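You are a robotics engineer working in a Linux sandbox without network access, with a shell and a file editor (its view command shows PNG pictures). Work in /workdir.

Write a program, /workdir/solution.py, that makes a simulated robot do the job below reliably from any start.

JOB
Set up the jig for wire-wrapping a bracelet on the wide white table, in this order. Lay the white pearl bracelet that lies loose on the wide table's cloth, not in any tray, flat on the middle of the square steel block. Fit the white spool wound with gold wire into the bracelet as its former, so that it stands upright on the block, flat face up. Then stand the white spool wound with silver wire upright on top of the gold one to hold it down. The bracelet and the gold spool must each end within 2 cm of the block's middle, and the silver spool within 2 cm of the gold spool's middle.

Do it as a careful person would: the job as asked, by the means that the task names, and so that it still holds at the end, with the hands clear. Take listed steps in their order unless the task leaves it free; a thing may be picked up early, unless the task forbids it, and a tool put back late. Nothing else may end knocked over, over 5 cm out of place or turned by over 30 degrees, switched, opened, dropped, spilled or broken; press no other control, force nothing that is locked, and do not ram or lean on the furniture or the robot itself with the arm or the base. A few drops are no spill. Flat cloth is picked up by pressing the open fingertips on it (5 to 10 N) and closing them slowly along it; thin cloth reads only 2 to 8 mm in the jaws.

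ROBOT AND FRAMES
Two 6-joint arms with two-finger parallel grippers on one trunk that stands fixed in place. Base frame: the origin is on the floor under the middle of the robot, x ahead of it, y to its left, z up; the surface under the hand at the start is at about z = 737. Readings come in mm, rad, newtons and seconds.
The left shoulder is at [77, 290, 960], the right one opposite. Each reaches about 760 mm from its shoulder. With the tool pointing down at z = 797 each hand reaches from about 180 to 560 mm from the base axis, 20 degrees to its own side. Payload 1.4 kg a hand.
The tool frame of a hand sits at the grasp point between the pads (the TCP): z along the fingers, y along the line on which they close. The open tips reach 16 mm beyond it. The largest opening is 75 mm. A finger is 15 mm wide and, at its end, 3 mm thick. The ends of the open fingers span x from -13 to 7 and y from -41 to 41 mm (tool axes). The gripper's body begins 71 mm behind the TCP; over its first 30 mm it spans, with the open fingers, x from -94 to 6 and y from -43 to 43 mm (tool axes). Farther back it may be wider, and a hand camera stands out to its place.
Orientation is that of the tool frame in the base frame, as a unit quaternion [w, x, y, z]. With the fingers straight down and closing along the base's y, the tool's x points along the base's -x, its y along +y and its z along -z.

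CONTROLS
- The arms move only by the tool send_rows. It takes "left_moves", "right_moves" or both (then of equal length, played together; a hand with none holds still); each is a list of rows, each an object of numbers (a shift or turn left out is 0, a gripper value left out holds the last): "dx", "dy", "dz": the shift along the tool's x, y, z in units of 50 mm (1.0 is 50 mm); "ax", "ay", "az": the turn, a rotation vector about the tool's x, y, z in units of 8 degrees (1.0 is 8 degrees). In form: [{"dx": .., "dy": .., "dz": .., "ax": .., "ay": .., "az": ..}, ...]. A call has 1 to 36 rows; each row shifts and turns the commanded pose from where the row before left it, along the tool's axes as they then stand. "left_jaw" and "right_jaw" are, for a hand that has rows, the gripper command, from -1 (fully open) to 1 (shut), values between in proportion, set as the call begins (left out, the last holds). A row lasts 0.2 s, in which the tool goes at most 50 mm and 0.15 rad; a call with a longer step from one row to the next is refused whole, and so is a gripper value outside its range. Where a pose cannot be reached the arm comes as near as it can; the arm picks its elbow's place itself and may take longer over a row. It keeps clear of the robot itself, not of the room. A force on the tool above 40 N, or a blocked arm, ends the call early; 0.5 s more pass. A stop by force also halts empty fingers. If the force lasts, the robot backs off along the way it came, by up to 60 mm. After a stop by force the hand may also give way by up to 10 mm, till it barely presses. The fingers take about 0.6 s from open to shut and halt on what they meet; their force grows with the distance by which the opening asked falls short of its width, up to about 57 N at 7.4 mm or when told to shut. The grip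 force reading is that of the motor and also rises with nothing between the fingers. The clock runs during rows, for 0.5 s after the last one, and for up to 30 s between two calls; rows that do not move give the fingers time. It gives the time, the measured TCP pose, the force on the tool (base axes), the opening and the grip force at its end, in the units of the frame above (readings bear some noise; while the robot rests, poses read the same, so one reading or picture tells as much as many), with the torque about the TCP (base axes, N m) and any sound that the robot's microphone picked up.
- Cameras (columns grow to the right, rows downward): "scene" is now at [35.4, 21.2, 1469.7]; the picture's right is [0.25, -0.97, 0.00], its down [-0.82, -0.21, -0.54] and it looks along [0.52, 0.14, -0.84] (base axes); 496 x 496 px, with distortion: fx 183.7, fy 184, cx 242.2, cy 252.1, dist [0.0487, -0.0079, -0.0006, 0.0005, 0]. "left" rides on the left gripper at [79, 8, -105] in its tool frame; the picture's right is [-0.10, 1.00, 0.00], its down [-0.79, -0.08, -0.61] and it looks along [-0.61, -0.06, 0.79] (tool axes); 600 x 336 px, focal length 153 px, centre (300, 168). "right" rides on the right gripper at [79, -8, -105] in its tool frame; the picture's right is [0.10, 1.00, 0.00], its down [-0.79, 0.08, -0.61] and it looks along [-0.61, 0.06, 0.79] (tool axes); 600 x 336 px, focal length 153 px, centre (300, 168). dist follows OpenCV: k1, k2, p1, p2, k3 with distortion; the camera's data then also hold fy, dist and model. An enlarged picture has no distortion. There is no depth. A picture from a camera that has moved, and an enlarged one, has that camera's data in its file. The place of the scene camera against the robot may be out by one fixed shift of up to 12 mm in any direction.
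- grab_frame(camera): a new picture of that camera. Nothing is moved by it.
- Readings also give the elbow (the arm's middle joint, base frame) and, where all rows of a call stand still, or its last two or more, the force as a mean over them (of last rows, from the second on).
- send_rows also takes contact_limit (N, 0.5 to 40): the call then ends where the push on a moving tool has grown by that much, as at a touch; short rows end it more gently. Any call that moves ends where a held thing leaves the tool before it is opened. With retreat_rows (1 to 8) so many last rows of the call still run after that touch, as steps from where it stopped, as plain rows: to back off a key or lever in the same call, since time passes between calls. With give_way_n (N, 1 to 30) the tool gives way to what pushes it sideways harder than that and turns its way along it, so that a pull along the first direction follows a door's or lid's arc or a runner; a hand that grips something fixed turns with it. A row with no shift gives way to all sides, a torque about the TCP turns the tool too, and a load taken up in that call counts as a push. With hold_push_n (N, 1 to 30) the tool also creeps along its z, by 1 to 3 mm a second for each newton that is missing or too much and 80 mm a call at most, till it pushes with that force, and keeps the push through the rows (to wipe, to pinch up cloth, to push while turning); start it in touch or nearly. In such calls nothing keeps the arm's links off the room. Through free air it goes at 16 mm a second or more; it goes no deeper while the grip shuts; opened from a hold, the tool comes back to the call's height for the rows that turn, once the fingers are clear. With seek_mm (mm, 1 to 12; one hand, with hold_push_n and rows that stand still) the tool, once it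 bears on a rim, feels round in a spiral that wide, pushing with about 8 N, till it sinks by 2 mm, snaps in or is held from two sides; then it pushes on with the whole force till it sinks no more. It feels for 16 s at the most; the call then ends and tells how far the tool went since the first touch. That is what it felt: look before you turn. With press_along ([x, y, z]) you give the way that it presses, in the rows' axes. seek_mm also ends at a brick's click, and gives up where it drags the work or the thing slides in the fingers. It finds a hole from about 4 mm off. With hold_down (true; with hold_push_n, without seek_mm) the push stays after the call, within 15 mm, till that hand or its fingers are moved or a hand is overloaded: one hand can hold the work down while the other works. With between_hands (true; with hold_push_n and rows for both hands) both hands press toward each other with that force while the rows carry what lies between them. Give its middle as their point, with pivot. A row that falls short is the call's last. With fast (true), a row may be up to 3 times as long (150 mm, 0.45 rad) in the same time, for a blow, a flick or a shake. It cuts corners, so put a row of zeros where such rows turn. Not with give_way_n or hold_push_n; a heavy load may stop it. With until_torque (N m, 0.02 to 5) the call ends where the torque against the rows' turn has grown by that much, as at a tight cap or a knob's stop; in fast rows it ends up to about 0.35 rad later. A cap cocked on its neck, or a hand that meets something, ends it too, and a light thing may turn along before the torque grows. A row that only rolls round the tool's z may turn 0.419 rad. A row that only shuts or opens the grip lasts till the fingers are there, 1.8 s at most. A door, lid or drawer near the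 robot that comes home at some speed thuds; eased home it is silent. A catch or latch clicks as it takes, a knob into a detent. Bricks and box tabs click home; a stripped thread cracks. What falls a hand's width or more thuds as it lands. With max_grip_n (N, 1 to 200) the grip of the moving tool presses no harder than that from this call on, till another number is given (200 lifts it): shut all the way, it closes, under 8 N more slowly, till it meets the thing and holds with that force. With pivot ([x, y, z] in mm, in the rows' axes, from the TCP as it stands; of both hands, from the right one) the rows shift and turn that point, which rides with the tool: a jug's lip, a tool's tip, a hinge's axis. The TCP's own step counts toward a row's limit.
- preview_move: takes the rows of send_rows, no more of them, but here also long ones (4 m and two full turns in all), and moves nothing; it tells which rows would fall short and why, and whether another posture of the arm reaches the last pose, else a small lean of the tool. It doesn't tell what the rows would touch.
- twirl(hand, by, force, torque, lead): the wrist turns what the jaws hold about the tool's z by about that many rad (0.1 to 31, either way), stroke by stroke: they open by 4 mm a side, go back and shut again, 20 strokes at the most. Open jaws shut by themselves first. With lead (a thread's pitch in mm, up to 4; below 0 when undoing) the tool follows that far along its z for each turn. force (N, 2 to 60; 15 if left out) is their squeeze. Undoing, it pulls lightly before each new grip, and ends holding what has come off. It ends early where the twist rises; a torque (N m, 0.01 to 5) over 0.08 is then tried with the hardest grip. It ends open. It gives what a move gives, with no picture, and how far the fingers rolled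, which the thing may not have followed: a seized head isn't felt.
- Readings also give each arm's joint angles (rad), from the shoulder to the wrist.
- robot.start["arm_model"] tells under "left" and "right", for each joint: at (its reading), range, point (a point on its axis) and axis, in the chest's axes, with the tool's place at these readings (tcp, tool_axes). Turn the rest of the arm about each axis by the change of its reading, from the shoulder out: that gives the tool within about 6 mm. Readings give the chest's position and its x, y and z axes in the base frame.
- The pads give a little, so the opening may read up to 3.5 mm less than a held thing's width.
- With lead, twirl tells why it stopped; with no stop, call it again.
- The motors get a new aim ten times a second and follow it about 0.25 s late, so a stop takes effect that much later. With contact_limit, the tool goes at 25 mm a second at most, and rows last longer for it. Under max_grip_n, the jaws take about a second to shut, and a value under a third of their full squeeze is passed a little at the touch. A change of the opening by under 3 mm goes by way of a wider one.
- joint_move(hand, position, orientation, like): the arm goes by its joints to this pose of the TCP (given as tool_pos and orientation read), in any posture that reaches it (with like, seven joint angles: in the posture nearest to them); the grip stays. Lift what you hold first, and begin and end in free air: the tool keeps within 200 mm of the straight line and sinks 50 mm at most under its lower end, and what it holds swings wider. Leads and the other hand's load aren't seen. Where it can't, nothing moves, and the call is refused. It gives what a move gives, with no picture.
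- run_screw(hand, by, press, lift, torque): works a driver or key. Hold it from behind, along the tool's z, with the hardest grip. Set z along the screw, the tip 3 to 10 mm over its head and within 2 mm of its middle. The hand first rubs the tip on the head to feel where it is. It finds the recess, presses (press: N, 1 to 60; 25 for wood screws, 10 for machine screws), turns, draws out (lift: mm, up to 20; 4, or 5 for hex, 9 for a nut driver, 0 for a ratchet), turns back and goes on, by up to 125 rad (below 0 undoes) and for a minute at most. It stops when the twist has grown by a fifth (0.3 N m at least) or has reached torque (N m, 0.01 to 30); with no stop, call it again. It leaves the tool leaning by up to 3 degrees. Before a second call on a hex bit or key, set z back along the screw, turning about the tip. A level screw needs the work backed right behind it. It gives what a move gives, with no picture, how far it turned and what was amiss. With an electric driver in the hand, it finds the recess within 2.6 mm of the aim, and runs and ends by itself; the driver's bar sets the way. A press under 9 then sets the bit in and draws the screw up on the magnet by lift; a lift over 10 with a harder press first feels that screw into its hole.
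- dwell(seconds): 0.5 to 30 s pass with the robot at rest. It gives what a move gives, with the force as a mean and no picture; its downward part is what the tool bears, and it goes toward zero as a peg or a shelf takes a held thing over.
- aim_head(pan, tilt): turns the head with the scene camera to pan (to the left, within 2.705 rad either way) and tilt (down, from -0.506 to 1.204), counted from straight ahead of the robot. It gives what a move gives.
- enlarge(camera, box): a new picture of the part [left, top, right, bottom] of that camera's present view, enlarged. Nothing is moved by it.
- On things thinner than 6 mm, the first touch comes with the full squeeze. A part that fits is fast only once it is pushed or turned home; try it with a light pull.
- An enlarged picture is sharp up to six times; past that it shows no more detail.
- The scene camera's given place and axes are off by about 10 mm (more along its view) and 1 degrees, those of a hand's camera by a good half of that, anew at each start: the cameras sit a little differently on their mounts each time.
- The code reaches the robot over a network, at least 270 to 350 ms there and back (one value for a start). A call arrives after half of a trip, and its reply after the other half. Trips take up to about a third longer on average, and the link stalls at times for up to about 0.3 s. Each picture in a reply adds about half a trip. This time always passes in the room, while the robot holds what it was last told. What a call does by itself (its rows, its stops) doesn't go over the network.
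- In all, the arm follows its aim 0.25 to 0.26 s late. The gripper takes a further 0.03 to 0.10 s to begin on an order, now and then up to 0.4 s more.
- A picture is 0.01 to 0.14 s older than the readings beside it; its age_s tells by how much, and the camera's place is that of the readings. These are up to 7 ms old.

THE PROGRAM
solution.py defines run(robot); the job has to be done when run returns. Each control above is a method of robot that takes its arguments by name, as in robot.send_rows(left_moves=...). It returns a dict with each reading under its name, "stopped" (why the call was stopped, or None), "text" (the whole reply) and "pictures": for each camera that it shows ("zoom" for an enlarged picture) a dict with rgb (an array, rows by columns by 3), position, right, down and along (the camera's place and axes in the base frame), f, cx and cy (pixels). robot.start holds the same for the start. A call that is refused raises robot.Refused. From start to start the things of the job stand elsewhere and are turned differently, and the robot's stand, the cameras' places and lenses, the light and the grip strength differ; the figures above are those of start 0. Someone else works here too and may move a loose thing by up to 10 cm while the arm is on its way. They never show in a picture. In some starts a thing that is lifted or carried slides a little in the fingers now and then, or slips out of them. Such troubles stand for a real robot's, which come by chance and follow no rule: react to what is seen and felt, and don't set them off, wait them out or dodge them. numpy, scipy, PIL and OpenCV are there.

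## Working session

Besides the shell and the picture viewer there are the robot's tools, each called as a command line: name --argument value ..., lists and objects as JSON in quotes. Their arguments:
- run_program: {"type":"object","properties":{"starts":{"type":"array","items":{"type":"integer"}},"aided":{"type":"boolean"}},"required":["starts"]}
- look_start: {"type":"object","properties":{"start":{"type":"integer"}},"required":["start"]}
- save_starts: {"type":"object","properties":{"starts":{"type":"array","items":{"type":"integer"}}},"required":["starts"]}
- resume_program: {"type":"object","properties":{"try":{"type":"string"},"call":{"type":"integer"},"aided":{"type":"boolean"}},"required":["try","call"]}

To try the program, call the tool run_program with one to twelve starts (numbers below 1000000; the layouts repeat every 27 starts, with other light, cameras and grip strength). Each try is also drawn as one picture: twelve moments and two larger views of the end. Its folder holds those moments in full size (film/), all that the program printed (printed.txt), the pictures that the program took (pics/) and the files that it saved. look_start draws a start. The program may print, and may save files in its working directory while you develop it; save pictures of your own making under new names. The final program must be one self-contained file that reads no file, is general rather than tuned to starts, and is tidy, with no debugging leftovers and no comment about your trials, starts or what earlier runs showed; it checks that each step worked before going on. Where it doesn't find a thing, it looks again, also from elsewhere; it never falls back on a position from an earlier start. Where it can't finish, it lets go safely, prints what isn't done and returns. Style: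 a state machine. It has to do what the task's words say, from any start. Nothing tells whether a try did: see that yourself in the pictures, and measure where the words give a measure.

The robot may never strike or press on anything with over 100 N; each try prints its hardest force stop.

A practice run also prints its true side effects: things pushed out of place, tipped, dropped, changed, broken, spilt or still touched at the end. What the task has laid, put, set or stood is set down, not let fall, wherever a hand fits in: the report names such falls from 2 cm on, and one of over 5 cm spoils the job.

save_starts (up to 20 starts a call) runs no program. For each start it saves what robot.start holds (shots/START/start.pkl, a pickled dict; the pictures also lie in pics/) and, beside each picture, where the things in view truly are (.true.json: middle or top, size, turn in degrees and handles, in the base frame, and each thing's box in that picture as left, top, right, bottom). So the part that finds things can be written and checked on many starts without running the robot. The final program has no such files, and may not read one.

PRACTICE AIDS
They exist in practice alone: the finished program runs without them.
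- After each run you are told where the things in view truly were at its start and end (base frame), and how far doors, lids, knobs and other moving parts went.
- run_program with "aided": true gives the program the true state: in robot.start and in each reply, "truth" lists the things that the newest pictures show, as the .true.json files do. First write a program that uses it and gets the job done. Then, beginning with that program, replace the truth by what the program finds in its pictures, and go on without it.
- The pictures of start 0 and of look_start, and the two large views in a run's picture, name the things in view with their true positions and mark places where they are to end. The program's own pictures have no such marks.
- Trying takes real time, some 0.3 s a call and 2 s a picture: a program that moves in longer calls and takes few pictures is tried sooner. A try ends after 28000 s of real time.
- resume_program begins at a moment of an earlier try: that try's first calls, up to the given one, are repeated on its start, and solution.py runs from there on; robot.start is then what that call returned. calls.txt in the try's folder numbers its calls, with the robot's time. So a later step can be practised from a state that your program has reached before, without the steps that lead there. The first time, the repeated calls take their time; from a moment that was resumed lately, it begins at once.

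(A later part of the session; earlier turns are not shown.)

```bash
cd /workdir && cat src/c_vision.py
```

```text
# ---------------------------------------------------------------- vision

Fit = namedtuple("Fit", "shape pose quality seen weakest")


def blurred(image, sigma):
    return cv2.GaussianBlur(image, (0, 0), sigma)


def sampled(image, pixels):
    """The image's values at pixel places given as rows by columns by 2."""
    return cv2.remap(image, pixels.astype(np.float32), None, cv2.INTER_LINEAR,
                     borderMode=cv2.BORDER_REPLICATE)


def specks(image, size):
    """What is left of an image without all that is this many pixels long in some direction."""
    bars = np.ones((1, size)), np.ones((size, 1)), np.eye(size * 3 // 4), np.eye(size * 3 // 4)[::-1]
    streaks = [cv2.morphologyEx(image, cv2.MORPH_OPEN, bar.astype(np.uint8)) for bar in bars]
    return image - np.max(streaks, axis=0)


def camera_pose(picture):
    axes = np.array([picture["right"], picture["down"], picture["along"]]).T
    return Pose(picture["position"], Rotation.from_matrix(axes).as_matrix())


def box_round(picture, camera, point, radius):
    """The part of a camera's plain picture that shows a ball of this radius round a point."""
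    size = np.array(picture["rgb"].shape[1::-1], float)
    local = camera.inward(point)
    depth = max(local[2], 40.0)
    middle = np.array([picture["cx"], picture["cy"]]) + picture["f"] * local[:2] / depth
    half = size / 2 * np.clip(2 * picture["f"] * radius / depth / size[1], 1 / 6, 0.9)
    middle = np.clip(middle, half, size - half)
    return [int(round(v)) for v in np.r_[middle - half, middle + half]]


class View:
    """One picture without distortion, with its camera and the channels used for fitting."""

    def __init__(self, picture):
        self.camera = camera_pose(picture)
        self.f = picture["f"]
        self.middle = np.array([picture["cx"], picture["cy"]])
        rgb = blurred(picture["rgb"].astype(np.float32), 0.8)
        grey = rgb.mean(axis=2)
        tint = np.ptp(rgb, axis=2) / (grey + 1)
        white = (tint <= np.quantile(tint, 0.6)) & (grey >= np.quantile(grey, 0.3))
        if white.any():
            cast = np.median(rgb[white], axis=0) + 1
            rgb *= cast.mean() / cast
        red, blue = rgb[..., 0], rgb[..., 2]
        self.light = np.log(grey + 15)
        self.gold = np.clip((red - blue) / (red + blue + 25) / 0.4, 0, 1)
        self.colour = np.clip(np.ptp(rgb, axis=2) / (grey + 25) / 0.5 - 0.2, 0, 1)
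        self.blind = np.ones(grey.shape, np.uint8)
        self.blind[3:-3, 3:-3] = 0

    def project(self, points):
        local = self.camera.inward(points)
        return self.middle + self.f * local[..., :2] / np.maximum(local[..., 2:], 1.0)

    def scale(self, point):
        """Pixels to the mm at a point."""
        return self.f / max(self.camera.inward(point)[2], 30.0)

    def blank(self, polygon, margin):
        """Leaves out the part of the picture that a polygon in space covers."""
        corners = [np.round(self.project(polygon)).astype(np.int32)]
        cv2.fillPoly(self.blind, corners, 1)
        cv2.polylines(self.blind, corners, True, 1, int(2 * margin * self.scale(polygon[2])) + 1)

    def blank_thing(self, shape, pose):
        rims = pose.outward(np.vstack([circle(shape.radius, z, 24)[0] for z in (0, shape.height)]))
        hull = cv2.convexHull(self.project(rims).astype(np.float32), returnPoints=False)
        self.blank(rims[hull.ravel()], 0.8)

    def shows(self, pixels):
        rows, columns = self.blind.shape
        x, y = np.clip(np.round(pixels), 0, [columns - 1, rows - 1]).astype(int).T
        return self.blind[y, x] == 0

    def wire_matches(self, spool, pose):
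        """Whether the wire of a spool at this pose is in sight and of that spool's colour."""
        pixels = self.project(pose.outward(spool.band(pose.inward(self.camera.p))))
        pixels = pixels[self.shows(pixels)]
        return len(pixels) > 3 and (np.median(sampled(self.gold, pixels[None])) > 0.35) == spool.golden

    def hole_matches(self, pose):
        """Whether a standing spool at this pose shows a dark hole, unless that is out of sight."""
        points = pose.outward(np.vstack([circle(radius, Spool.height, 6)[0] for radius in (1.5, 11.0)]))
        pixels = self.project(points)
        if unit(self.camera.p - points[0]) @ pose.axis < 0.4 or not self.shows(pixels).all():
            return True
        hole, face = np.median(sampled(self.light, pixels.reshape(2, 6, 2)), axis=1)
        return hole < face - 0.2

    def on_table(self, pose):
        """The pose, slid along the line of sight to the table's height."""
        ray = pose.p - self.camera.p
        return pose.shifted(ray * (TABLE_Z - pose.p[2]) / ray[2])

    def edges_near(self, pixels, normals, outline, reach, grain):
        """How far along each normal the best edge lies (pixels), and how clear it is (0 to 1)."""
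        step = grain / 2
        offsets = step * np.arange(-np.ceil(reach / step) - 2, np.ceil(reach / step) + 3)
        across = pixels[:, None] + offsets[None, :, None] * normals[:, None]
        aside = grain * normals[:, None, ::-1] * [1, -1]
        light, gold = (sum(sampled(image, across + k * aside) for k in (-1, 0, 1)) / 3
                       for image in (self.light, self.gold))
        profile = np.where(outline.channel[:, None] == GOLD, 0.4 * gold, light)
        slope = profile[:, 2:] - profile[:, :-2]
        sign = outline.sign[:, None]
        slope = np.where(sign == 0, np.abs(slope), sign * slope)
        before, here, after = slope[:, :-2], slope[:, 1:-1], slope[:, 2:]
        offsets = offsets[2:-2]
        clear = np.where((here >= before) & (here > after) & (here > 0),
                         here / (np.abs(here) + 0.03), 0.0)
        best = np.argmax(clear * np.exp(-0.7 * (offsets / reach) ** 2), axis=1)
        at = np.arange(len(best)), best
        bend = np.minimum(before[at] - 2 * here[at] + after[at], -1e-6)
        return offsets[best] + step * np.clip((before[at] - after[at]) / (2 * bend), -1, 1), clear[at]


class Plan:
    """A picture redrawn as seen from straight above a level plane."""

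    cell = 1.5

    def __init__(self, view, middle, extent):
        x, y = (np.arange(-half, half, self.cell) for half in np.broadcast_to(extent, 2))
        self.places = middle + np.stack([*np.meshgrid(x, y), np.zeros((len(y), len(x)))], axis=-1)
        self.eye = view.camera.p - middle
        pixels = view.project(self.places)
        self.shown = view.shows(pixels.reshape(-1, 2)).reshape(pixels.shape[:2])
        soften = max(0.3, 0.3 * self.cell * view.scale(middle))
        light, gold, colour = (sampled(blurred(image, soften), pixels)
                               for image in (view.light, view.gold, view.colour))
        dy, dx = np.gradient(light)
        steep = dx * dx + dy * dy
        weight = self.shown / (steep + 0.02 ** 2)
        maps = {"light": light, "gold": blurred(specks(gold, 15) * self.shown, 0.7), "colour": colour,
                "rough": steep / (steep + 0.1 ** 2) * self.shown,
                "straight": 1.5 * blurred((dx * dx - dy * dy) * weight, 1.2),
                "slanted": 1.5 * blurred(2 * dx * dy * weight, 1.2)}
        self.border = int(75 / self.cell)
        self.maps = {name: np.pad(image.astype(np.float32), self.border, mode="edge")
                     for name, image in maps.items()}

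    def flatten(self, offsets):
        """Where the camera sees these offsets from the middle on the plane."""
        return offsets - offsets[:, 2:] * self.eye / self.eye[2]

    def mean(self, name, offsets, weights=None):
        """For each place, the mean of a map over the points at these offsets from it."""
        rows, columns = self.shown.shape
        total = np.zeros((rows, columns), np.float32)
        cells = np.round(offsets[:, :2] / self.cell).astype(int) + self.border
        for i, (x, y) in enumerate(cells):
            part = self.maps[name][y:y + rows, x:x + columns]
            total += part if weights is None else np.float32(weights[i]) * part
        return total / len(cells)

    def edges(self, offsets, tangents):
        """For each place, how well the edges at these offsets follow the tangents."""
        x, y = tangents[:, 0], tangents[:, 1]
        return self.mean("straight", offsets, y * y - x * x) - self.mean("slanted", offsets, 2 * x * y)


def candidates(view, shape, around, extent, axis, depths, count=4):
    """The likeliest poses of a shape with this axis within extent of a place, best first."""
    frame = Pose(around + UP * shape.height / 2 - axis * shape.height / 2, turn(tipping(UP, axis)))
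    view = copy(view)
    view.camera = frame.inverse() @ view.camera
    found = []
    for depth in depths if unit(view.camera.p - UP * shape.face)[2] > 0.1 else ():
        middle = view.camera.p + depth * (UP * shape.face - view.camera.p)
        plan = Plan(view, middle, np.add(extent, shape.radius))
        scores = np.array([shape.score(plan, yaw) for yaw in shape.turns])
        best = scores.max(axis=0)
        peaks = best >= cv2.dilate(best, np.ones((15, 15)))
        peaks &= np.all(np.abs(plan.places - middle)[..., :2] <= extent, axis=-1) & (best > 0.05)
        for y, x in sorted(np.argwhere(peaks), key=lambda at: -best[tuple(at)])[:count]:
            yaw = shape.turns[scores[:, y, x].argmax()]
            found.append((best[y, x], Pose(plan.places[y, x] - UP * shape.face, turn(UP * yaw))))
    return [frame @ pose for _, pose in sorted(found, key=lambda pair: -pair[0])[:count]]


def fit(view, shape, guess, spread=20.0, lean=0.05, covers=(), reaches=(6, 4, 2.5, 1.5, 1, 0.8, 0.8)):
    """Moves a guessed pose till the shape's outline lies on the picture's edges.

    spread and lean tell how far the place and the axis may be off; covers are other things, as
    (shape, pose), that may hide parts of it. The quality is the share of the outline in sight that
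    has found a clear edge, weakest is that of its worst half, and seen is the share in sight.
    """
    pose, eye, swell = guess, view.camera.p, np.zeros(2)
    firmness = 1 / np.r_[np.broadcast_to(spread, 3), np.broadcast_to(lean, 3), shape.swell, shape.swell]
    if np.ndim(lean) == 0:
        firmness[5] = 1.0
    for reach in reaches:
        scale = view.scale(pose.p)
        grain = max(1.0, 0.3 * scale)
        outline = shape.outline(pose.inward(eye), reach > 2)
        points = pose.outward(outline.points)
        keep = view.shows(view.project(points))
        for other, place in covers:
            keep &= ~other.hides(place.inward(points), place.inward(eye), 0.7)
        if keep.sum() < 12:
            return Fit(shape, guess, 0.0, 0.0, 0.0)
        outline, points = chosen(outline, keep), points[keep]
        pixels = view.project(points)
        along = unit(view.project(points + 0.1 * outline.tangents @ pose.R.T) - pixels)
        normals = along[:, ::-1] * [-1, 1]
        local = view.camera.inward(points)
        swelling = np.eye(2)[outline.channel] * view.f / local[:, 2:]
        pixels += normals * (swelling @ swell)[:, None]
        reach = max(reach * scale, 1.5)
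        gaps, clear = view.edges_near(pixels, normals, outline, reach, grain)

        slant = -np.sum(normals * local[:, :2], axis=1) / local[:, 2]
        pull = (np.c_[normals, slant] * view.f / local[:, 2:]) @ view.camera.R.T
        effect = np.c_[pull, np.cross(points - pose.p, pull), swelling]
        strayed = np.r_[pose.p - guess.p, turn_vector(pose.R @ guess.R.T), swell]
        noise, left = reach / 3, gaps
        for loosened in (3, 2, 1, 1):
            weights = clear ** 2 / (1 + (left / (loosened * noise)) ** 2) ** 2
            weights *= 60 / len(gaps) / noise ** 2
            step = np.linalg.solve(effect.T @ (weights[:, None] * effect) + np.diag(firmness ** 2),
                                   effect.T @ (weights * gaps) - firmness ** 2 * strayed)
            left = gaps - effect @ step
        pose, swell = Pose(pose.p + step[:3], turn(step[3:6]) @ pose.R), swell + step[6:]
    hits = clear * np.exp(-(left / max(0.4 * scale, 0.7)) ** 2)
    halves = circle(1.0, 0.0, 12)[0][:, :2] @ (pixels - pixels.mean(axis=0)).T >= 0
    return Fit(shape, pose, hits.mean(), keep.mean(), min(hits[half].mean() for half in halves))


def is_clear(view, found):
    """Whether a fit is good enough to count."""
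    least = np.interp(view.scale(found.pose.p), (1.3, 2.0), found.shape.least_quality)
    if found.quality < least or found.seen < 0.3:
        return False
    if isinstance(found.shape, Spool) and not view.hole_matches(found.pose):
        return False
    return not isinstance(found.shape, (Spool, FallenSpool)) or view.wire_matches(found.shape, found.pose)


def is_outdone(view, found, fits):
    """Whether a better fit lies on the same part of the picture."""
    def middle(one):
        return view.project(one.pose.outward(UP * one.shape.face))
    near = 0.8 * found.shape.radius * view.scale(found.pose.p)
    return any(other.quality > found.quality and other.seen >= 0.3
               and length(middle(other) - middle(found)) < near for other in fits)


def best_of(fits):
    return max(filter(None, fits), key=lambda found: found.quality, default=None)


def fits_near(view, shape, around, extent, axes, depths=(1.0,), spread=15.0, lean=0.05, covers=()):
    """Fits of a shape from its likeliest poses within extent of a place, about each of these axes."""
    return [fit(view, shape, guess, spread, lean, covers)
            for axis in axes for guess in candidates(view, shape, around, extent, axis, depths)]


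def tumbled_fits(view, spool, around, extent, up, depths=(1.0,), spread=15.0):
    """Fits of a spool that leans on something or lies on its rims, found by its outline alone.

    Edge-on that is a rectangle, half of which fits any corner, so edges are asked for all round.
    """
    if not isinstance(spool, Spool):
        return []
    fits = fits_near(view, FallenSpool(spool), around, extent, [up], depths, spread)
    for shape in (TippedSpool(spool, tilt) for tilt in (0.45, 0.8, 1.15)):
        fits += [fit(view, spool, guess @ shape.frame, spread, 0.2)
                 for guess in candidates(view, shape, around, extent, up, depths)]
    return [found for found in fits if found.quality > 0.33 and found.weakest > 0.6 * found.quality]


def clearest(view, fits):
    """The best of the fits that count, or None."""
    return best_of(found for found in fits if is_clear(view, found) and not is_outdone(view, found, fits))


def find(view, *arguments, **options):
    return clearest(view, fits_near(view, *arguments, **options))


def refit(view, shape, guess, spread, lean, covers=()):
    """The clear fit of a shape that is about where it is guessed to be, or None."""
    return clearest(view, [fit(view, shape, guess, spread, lean, covers)])


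def leaning(by, count):
    """Axes that lean by an angle, all round the upright."""
    return [turn(by * along) @ UP for along in circle(1.0, 0.0, count)[1]]
```

```bash
cd /workdir && cat src/d_hand.py src/e_plan.py
```

```text
# ---------------------------------------------------------------- one arm with its hand and camera

FULL_OPENING = 75.0
WRIST = np.array([-44.0, 0.0, -166.3])   # where the last two joint axes cross, in the tool frame
WRIST_LINK = 74.0                        # from there back to the wrist's pitch axis
SHOULDER_OFFSET = 20.0                   # from the shoulder's upright axis to its pitch axis
ARM_LENGTH = 516.0                       # from there to the wrist's pitch axis, stretched out
EASY_SPAN, FULL_SPAN = 489.0, 509.0      # how much of that is planned for, and the most to be used
EASY_BEND, FULL_BEND = 1.70, 1.76        # the same for the wrist's pitch
EASY_ROLL = 1.88                         # the roll of the wrist that is planned for, either way
SPARE_SPAN = FULL_SPAN - EASY_SPAN
LEAST_TILT, MOST_TILT = -0.7, 0.87       # beyond these the gripper or its camera meets the table
SINKING_LAG = 1.0                        # the tool sinks once its command lies this far below it
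BEARING, PRESSING = 3.0, 10.0            # loads at which it may bear on something, and surely does


class Setback(Exception):
    """A step did not work out."""


def tool_axes(heading, tilt, up=UP):
    """The fingers point down, leaning by tilt toward the heading, and close along a level line."""
    return (turn(tipping(UP, up)) @ turn(UP * heading) @ turn([0, -tilt, 0])
            @ np.diag([-1.0, 1.0, -1.0]))


def heading_of(pose):
    return np.arctan2(-pose.R[0, 1], pose.R[1, 1])


def tilt_of(pose):
    return np.arctan2(-pose.R[2, 0], -pose.R[2, 2])


def rows_between(start, end, step):
    """Equal rows, in the units of send_rows, from one commanded pose to another."""
    spin = turn_vector(start.R.T @ end.R)
    count = int(max(1, np.ceil(length(end.p - start.p) / step), np.ceil(length(spin) / 0.1)))
    rows = []
    for i in range(count):
        shift = (end.p - start.p) / count @ start.R @ turn(spin * i / count)
        values = np.r_[shift / 50, np.degrees(spin / count) / 8]
        rows.append(dict(zip(("dx", "dy", "dz", "ax", "ay", "az"), map(float, values))))
    return rows


class Hand:
    """One arm. Its poses are in the frame of its own readings, which is a little off the true one."""

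    def __init__(self, robot, side):
        self.robot, self.side = robot, side
        model = robot.start["arm_model"][side]
        self.shoulder = np.add(robot.start["chest position"],
                               [*model["point"][0][:2], model["point"][1][2]])
        self.home = Pose(self.shoulder + [270, np.sign(self.shoulder[1]) * 100, 40], tool_axes(0, 0))
        self.read(robot.start)
        self.command = self.pose
        self.posture = list(robot.start[side + "_joint angles"])
        self.free_lags = deque(maxlen=3)
        self.plain_picture = robot.start["pictures"][side]
        self.told_mount = self.pose.inverse() @ camera_pose(self.plain_picture)
        self.mount = self.told_mount
        self.mount_quality = 0.0
        self.up = UP           # the true upright, in the frame of this arm's readings
        self.table = TABLE_Z   # the table's height in that frame

    def read(self, reply):
        w, x, y, z = reply[self.side + "_orientation"]
        self.pose = Pose(reply[self.side + "_tool_pos"], Rotation.from_quat([x, y, z, w]).as_matrix())
        self.opening, self.squeeze = reply[self.side + "_grip_width"], reply[self.side + "_gripper_force"]

    def from_true(self, pose):
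        """A true pose as this arm's readings would give it."""
        return pose.turned(tipping(UP, self.up), pose.p).shifted(UP * (self.table - TABLE_Z))

    def to_true(self, pose):
        return pose.turned(tipping(self.up, UP), pose.p).shifted(UP * (TABLE_Z - self.table))

    # reach

    def heading(self, point):
        return np.arctan2(point[1] - self.shoulder[1], point[0] - self.shoulder[0])

    def inward(self, point):
        return unit(flat(self.shoulder - point))

    def dipped(self, point, dip):
        """The axis of a thing at a point that leans toward the shoulder by an angle."""
        return unit(self.up + dip * self.inward(point))

    def wrist(self, pose):
        """For a tool pose: the wrist's pitch axis as a point, the arm's heading and the wrist's roll."""
        crossing = pose.outward(WRIST)
        outward = unit(flat(crossing - self.shoulder))
        ahead, upward = unit(np.array([pose.axis @ outward, pose.axis[2]]))
        across = (ahead * UP - upward * outward) @ pose.R
        return (crossing - WRIST_LINK * (ahead * outward + upward * UP), outward,
                np.arctan2(across[1], -across[0]))

    def span(self, pose):
        """How far the arm must stretch for a tool pose; a wrist bent too far counts as stretch."""
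        point, outward, _ = self.wrist(pose)
        arm = point - self.shoulder - SHOULDER_OFFSET * outward
        forearm = np.arctan2(arm @ outward, arm[2]) + np.arccos(min(1.0, length(arm) / ARM_LENGTH))
        bend = np.pi - np.arctan2(pose.axis @ outward, -pose.axis[2]) - forearm
        overbent = (bend - EASY_BEND) / (FULL_BEND - EASY_BEND)
        return max(length(arm), EASY_SPAN + overbent * SPARE_SPAN)

    def overreach(self, pose):
        """By about how many mm a tool pose lies beyond what the arm does with ease."""
        roll = self.wrist(pose)[2]
        return max(0.0, self.span(pose) - EASY_SPAN) + 200 * max(0.0, abs(roll) - EASY_ROLL)

    def drawn_in(self, pose, span=EASY_SPAN):
        """The pose, moved toward the robot as far as the arm's length asks."""
        inward = self.inward(pose.p)
        for _ in range(200):
            if self.span(pose) <= span:
                break
            pose = pose.shifted(2 * inward)
        return pose

    # motion

    def move(self, *poses, step=30.0, **options):
        """Commands the tool through these poses and lets it come to rest."""
        rows, last, height = [], self.command, self.pose.p[2]
        for pose in poses:
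            rows += rows_between(last, pose, step)
            last = pose
        rows.append({"dx": 0.0})
        for first in range(0, len(rows), 36):
            reply = self.robot.send_rows(**{self.side + "_moves": rows[first:first + 36]}, **options)
            self.read(reply)
            if reply["stopped"] or "out of reach" in reply["text"]:
                self.command = self.pose
                raise Setback(f"the {self.side} arm stopped: {reply['stopped'] or 'out of reach'}")
        self.command = last
        if height - self.pose.p[2] > 1.5:
            self.free_lags.append(self.lag())

    def set_opening(self, opening, force=200):
        jaw = float(np.clip(1 - 2 * opening / FULL_OPENING, -1, 1))
        self.move(self.command, self.command, self.command,
                  max_grip_n=force, **{self.side + "_jaw": jaw})

    def rise(self, height):
        """Goes straight up till the tool is at that height."""
        if self.pose.p[2] < height:
            raised = Pose([*self.command.p[:2], height], self.command.R)
            self.move(self.drawn_in(raised, FULL_SPAN - 3), step=15.0)

    def go_home(self):
        """Parks the hand. A stop or a strained reach can shift the arm's own aim; that is undone here."""
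        if length(self.command.p - self.home.p) < 1:
            return
        self.rise(TABLE_Z + 130)
        self.move(self.home, step=40.0)
        error = self.home.inverse() @ self.pose
        if length(error.p) > 8 or length(turn_vector(error.R)) > 0.03:
            x, y, z, w = map(float, Rotation.from_matrix(self.home.R).as_quat())
            self.read(self.robot.joint_move(hand=self.side, position=self.home.p.tolist(),
                                            orientation=[w, x, y, z], like=self.posture))

    # Fine moves. The joints stick whenever they turn back, so each way is left to a single joint:
    # down to the shoulder, left and right to the base, in and out to the wrist's pitch.

    def slope(self, point):
        """By how much the wrist's pitch lowers a point of the tool frame for each mm inward."""
        pivot, outward, _ = self.wrist(self.pose)
        lever = self.pose.outward(point) - pivot
        return lever @ outward / -lever[2]

    def nudge(self, point, by=np.zeros(3), down=0.0):
        """Shifts a point of the tool frame by a level vector, and lowers it."""
        pivot, outward, _ = self.wrist(self.command)
        across, place = np.cross(UP, outward), self.command.outward(point)
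        reach = (place - self.shoulder) @ outward
        if down > 0:
            down += max(0.0, SINKING_LAG - self.lag())
        self.move(self.command.turned(by @ outward / (place - pivot)[2] * across, pivot)
                  .turned(down / reach * across, self.shoulder + SHOULDER_OFFSET * outward)
                  .turned(by @ across / reach * UP, self.shoulder), step=4.0)

    def lag(self):
        """How far the tool is above its command."""
        return self.pose.p[2] - self.command.p[2]

    def load(self):
        """By how much the lag has grown over what it lately was while the tool sank freely."""
        return self.lag() - max([SINKING_LAG, *self.free_lags])

    def relax(self):
        """Takes the strain out of the joints, so that the tool does not spring when it comes free."""
        self.move(self.pose)

    def steer(self, point, goal, within):
        """Brings a point of the tool frame down to a goal or a few mm below, by the readings."""
        outward = -self.inward(goal)
        drift = (self.shoulder - goal)[2] / length(flat(self.shoulder - goal))
        for _ in range(9):
            wanted = goal - self.pose.outward(point)
            excess = self.slope(point) * (wanted @ outward) - wanted[2]
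            down = max(1.2, excess - 1.5) if excess > 0 and self.load() < PRESSING else 0.0
            if not down and length(flat(wanted)) < within:
                return
            self.nudge(point, flat(wanted) + drift * max(0.0, down - 1.2) * outward, down)

    # sight

    def look(self, point, radius, mask_fingers=True):
        """An enlarged view round a point; it also renews the tool's pose."""
        box = box_round(self.plain_picture, self.pose @ self.mount, point, radius)
        view = View(self.robot.enlarge(camera=self.side, box=box)["pictures"]["zoom"])
        self.pose = view.camera @ self.told_mount.inverse()
        view.camera = self.pose @ self.mount
        if mask_fingers:
            for finger in Fingers(self.opening).both:
                view.blank(self.pose.outward(finger), 1.5)
        return view

    def calibrate(self):
        """Finds where the camera truly sits against the open fingers, unless that is well known."""
        if self.mount_quality > 0.65:
            return
        view = self.look(self.pose.outward(np.array([0.0, 0.0, 8.0])), 42.0, mask_fingers=False)
        fits = [fit(view, Fingers(self.opening), self.pose.shifted(depth * view.camera.axis),
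                    10.0, np.full(3, 0.004), reaches=(10, 7, 5, 3, 2, 1, 0.8, 0.8))
                for depth in (-14, -7, 0, 7, 14)]
        best = best_of(fits)
        if best.quality > max(0.5, self.mount_quality):
            self.mount, self.mount_quality = best.pose.inverse() @ view.camera, best.quality


# ---------------------------------------------------------------- the things and where they are

# The part of the table that the hands can reach, in four tiles: their middles and half sizes.
TILES = np.array([[x, y, TABLE_Z] for x in (355.0, 625.0) for y in (-140.0, 140.0)])
TILE_EXTENT = np.array([145.0, 170.0])
QUARTERS = np.array([[x, y, 0.0] for x in (-72.5, 72.5) for y in (-85.0, 85.0)])

# A way to hold a kind of thing: the point on it and the possible distances from there at which the
# pads go, how far along the fingers it then lies, the hand's heading against the thing's (None:
# any), the least and the best tilt of the fingers, the opening to come down with and the heights of
# that descent's stages, and the openings that mean it is held.
Grip = namedtuple("Grip", "point sides depth facing least_tilt best_tilt opening stages held")
BEAD_GRIP = Grip(4 * UP, (-33.0, 33.0), 12.6, None, -0.35, -0.07, 26.0, (20.0, 11.0, -0.5), (3.0, 12.0))
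SPOOL_GRIP = Grip(25 * UP, (0.0,), 6.5, None, 0.07, 0.21, FULL_OPENING, (18.0, 1.5), (44.0, 60.0))
RIM_GRIP = SPOOL_GRIP._replace(point=np.array([10.0, 0.0, FallenSpool.face]), least_tilt=LEAST_TILT)
GRIPS = {Bracelet: [BEAD_GRIP],
         Spool: [SPOOL_GRIP],
         FallenSpool: [RIM_GRIP._replace(facing=0.0, best_tilt=-0.5),
                       RIM_GRIP._replace(facing=np.pi, best_tilt=0.7)]}
SQUEEZE = 20   # newtons


class Thing:
    """One of the things of the job, and what is known of it."""

    def __init__(self, name, shape, seat=None, seat_level=0.0, dip=0.0, spare=0.0):
        self.name = name
        self.proper = shape           # its shape when it lies as it should
        self.shape = shape            # the shape that it shows at present
        self.seat = seat              # the thing that it is to be centred on
        self.seat_level = seat_level  # height of its underside over the table once it is there
        self.level = 0.0              # that height at present
        self.dip = dip                # how far it leans toward the robot as it is put on its seat
        self.spare = spare            # how much of the arm's reach is kept in reserve for it
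        self.seen = None              # its pose, as the scene camera would give it
        self.by_scene = False         # that pose came from the scene camera itself
        self.placed = False
        self.disturbed = False        # it may lie aslant, or on something
        self.lost = True              # it was not where it was last looked for
        self.misses = 0               # how often in a row a hand has looked for it in vain

    @property
    def fallen(self):
        return isinstance(self.shape, FallenSpool)

    def show(self, found):
        """Takes note of how it lies in a fit."""
        self.shape = found.shape
        self.disturbed |= self.fallen or angle(found.pose.axis, UP) > 0.25


class Layout:
    """What is known of the things on the table."""

    def __init__(self):
        self.block = Thing("steel block", Block())
        self.bracelet = Thing("bracelet", Bracelet(), self.block, Block.height, spare=8.0)
        self.gold = Thing("gold spool", Spool(True), self.bracelet, Block.height, dip=0.15)
        self.silver = Thing("silver spool", Spool(False), self.bracelet, Block.height + Spool.height)
        self.steps = [self.bracelet, self.gold, self.silver]
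        self.things = [self.block] + self.steps
        self.scene_errors = []   # where hands found things, less where the scene camera put them
        self.doubtful = False    # the stack may have been knocked since it was last measured

    def scene_error(self):
        return np.median(self.scene_errors, axis=0) if self.scene_errors else np.zeros(3)

    def pose(self, thing):
        return Pose(flat(thing.seen.p + self.scene_error()) + UP * (TABLE_Z + thing.level), thing.seen.R)

    def note(self, thing, pose):
        thing.seen, thing.by_scene, thing.lost = Pose(pose.p - self.scene_error(), pose.R), False, False

    def note_from_scene(self, thing, pose):
        thing.seen, thing.by_scene, thing.lost, thing.level = pose, not thing.disturbed, False, 0.0
        if thing.disturbed:
            thing.level = self.ground(thing)

    def ground(self, thing):
        """How high over the table a thing comes to rest where it is."""
        return float(self.relief(thing, 0.0)(self.pose(thing).p[None])[0])

    def stack(self):
        return [self.block] + [step for step in self.steps if step.placed]

    def upon(self, thing):
        """The things of the stack that lie over this one."""
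        stack = self.stack()
        return stack[stack.index(thing) + 1:] if thing in stack else []

    def pending(self):
        return [step for step in self.steps if not step.placed]

    def undo(self, thing):
        """Counts a thing of the stack, and all that rests on it, as still to be placed."""
        stack = self.stack()
        for step in stack[max(1, stack.index(thing)):]:
            step.placed, step.disturbed = False, True

    def to_survey(self):
        """The things that are lost, or lie loose on the table and so may have been moved."""
        loose = self.pending() + ([] if self.bracelet.placed else [self.block])
        return [thing for thing in self.things if thing.lost or (thing in loose and not thing.disturbed)]

    def in_the_way(self):
        """The highest thing that lies on the block or on the thing whose turn it is, or None."""
        def apart(one, other):
            return length(flat(self.pose(one).p - self.pose(other).p))
        first, *later = self.pending()
        return max((thing for thing in later
                    if thing.disturbed and (apart(thing, self.block) < 72 or apart(thing, first) < 57)),
                   key=lambda thing: thing.level, default=None)

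    def note_first_sight(self, thing, pose):
        """Takes note of a thing that a hand has found, and of the stack if the thing is part of it.

        Unless the thing has moved, this also tells the scene camera's error.
        """
        shift = flat(pose.p - self.pose(thing).p)
        stack = self.stack() if thing in self.stack() else []
        poses = {other: self.pose(other).shifted(shift) for other in stack} | {thing: pose}
        if thing.by_scene and length(shift) < (20 if len(self.scene_errors) > 1 else 45):
            self.scene_errors.append(flat(pose.p - thing.seen.p))
        for other, place in poses.items():
            self.note(other, place)

    def is_seated(self, thing, pose, seat, eye):
        """Whether a thing, as measured from the eye, lies on its seat as the job asks."""
        error = seat.inward(pose.p) - UP * (thing.seat_level - thing.seat.level)
        if angle(pose.axis, seat.axis) > 0.085:
            return False
        if thing is self.gold:   # a snug fit, but distances along the line of sight are less sure
            ray = unit(pose.p - eye) @ seat.R
            return length(error - ray * np.clip(error @ ray, -2.0, 9.0)) < 2.5
        most = 14.0 if thing is self.silver else 17.5 if self.gold.placed else 12.0
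        return length(flat(error)) < most and abs(error[2]) < 6.0

    def fault(self, poses, eye):
        """The lowest thing of the stack that, by these measured poses, is not as the job asks."""
        for thing in filter(poses.__contains__, self.stack()):
            pose = poses[thing]
            if not pose or thing.seat and not self.is_seated(thing, pose, poses[thing.seat], eye):
                return thing
        return None

    def relief(self, without, margin):
        """A function that tells how high the other things rise over the table at or near points."""
        others = [(other.shape, self.pose(other)) for other in self.things
                  if other.seen and other is not without]

        def heights(points):
            return np.max([shape.spans(pose.inward(flat(points) + UP * pose.p[2]), margin)
                           * (pose.p[2] - TABLE_Z + shape.height) for shape, pose in others], axis=0)
        return heights

    def free_spot(self, thing):
        """A roomy place on the bare table for a thing, near to both hands."""
        others = [(other.shape, self.pose(other).p) for other in self.things if other is not thing]
        nearest = min(self.pose(other).p[0] for other in self.things)
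        grid = [np.array([x, y, TABLE_Z]) for x in np.arange(min(nearest, 440), 580, 15.0)
                for y in np.arange(-150, 151, 15.0)]

        def merit(spot):
            room = min(length(flat(spot - place)) - shape.radius for shape, place in others)
            return min(room, 75) - 0.15 * np.hypot(spot[0], abs(spot[1]) + 300)
        return max(grid, key=merit)


# ---------------------------------------------------------------- how a thing is taken

SWINGS = np.radians([0, -25, 25, -50, 50, -75, 75, -90, 90, -98, 98, -106, 106, -114, 114])
TWIST_RANGE = 0.33   # a thing that is put down leaning is also turned by up to this, either way


class Stance:
    """A hand at a thing: its fingers tilted, swung from the arm's heading, and to one side."""

    def __init__(self, hand, grip, tilt, swing, side):
        self.hand, self.grip, self.tilt, self.swing, self.side = hand, grip, tilt, swing, side
        along = np.clip(1 + 9 * tilt, -2.5, 4.3) if side else -1.0
        self.pad = np.array([along, 0.0, grip.depth])   # where the thing lies on the pads

    def pose(self, place):
        """The tool's pose at a thing that has this pose."""
        if self.grip.facing is None:
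            heading = self.hand.heading(place.p) + self.swing
        else:
            heading = heading_of(place) + self.grip.facing
        R = tool_axes(heading, self.tilt, place.axis)
        return Pose(place.outward(self.grip.point) + self.side * R[:, 1] - R @ self.pad, R)


class Planner:
    """Weighs tool poses at a thing by the arm's reach and the room round the hand."""

    def __init__(self, layout, thing):
        self.grips, self.spare = GRIPS[type(thing.shape)], thing.spare
        self.heights = layout.relief(thing, 7.0)
        self.bulk, self.room = Fingers(self.grips[0].opening).bulk()

    def strain(self, hand, pose):
        """By about how many mm a tool pose lacks reach or room."""
        points = hand.to_true(pose).outward(self.bulk)
        crowding = np.max(TABLE_Z + self.heights(points) + self.room - points[:, 2])
        return hand.overreach(pose.shifted(UP * 15 - self.spare * hand.inward(pose.p))) + max(0.0, crowding)

    def best(self, hand, source, goal, dip, swings):
        """The cost and the stance of the easiest way to move the thing between two poses."""
        source, goal = hand.from_true(source), hand.from_true(goal).with_axis(hand.dipped(goal.p, dip))
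        options = [(abs(tilt - grip.best_tilt) + 0.03 * abs(swing), Stance(hand, grip, tilt, swing, side))
                   for grip in self.grips for tilt in np.arange(grip.least_tilt, MOST_TILT, 0.035)
                   for swing in swings for side in grip.sides]
        best = np.inf, None
        for cost, stance in sorted(options, key=lambda option: option[0]):
            if cost > best[0]:
                break
            for place in (goal, source):
                if cost < best[0]:
                    cost += 0.05 * self.strain(hand, stance.pose(place))
            if dip and cost < best[0]:
                upright = stance.pose(goal.with_axis(hand.up))
                twisted = [upright.turned(way * TWIST_RANGE * hand.up, goal.p) for way in (-1, 1)]
                cost += 0.05 * max(map(hand.overreach, twisted))
            if cost < best[0]:
                best = cost, stance
        return best
```

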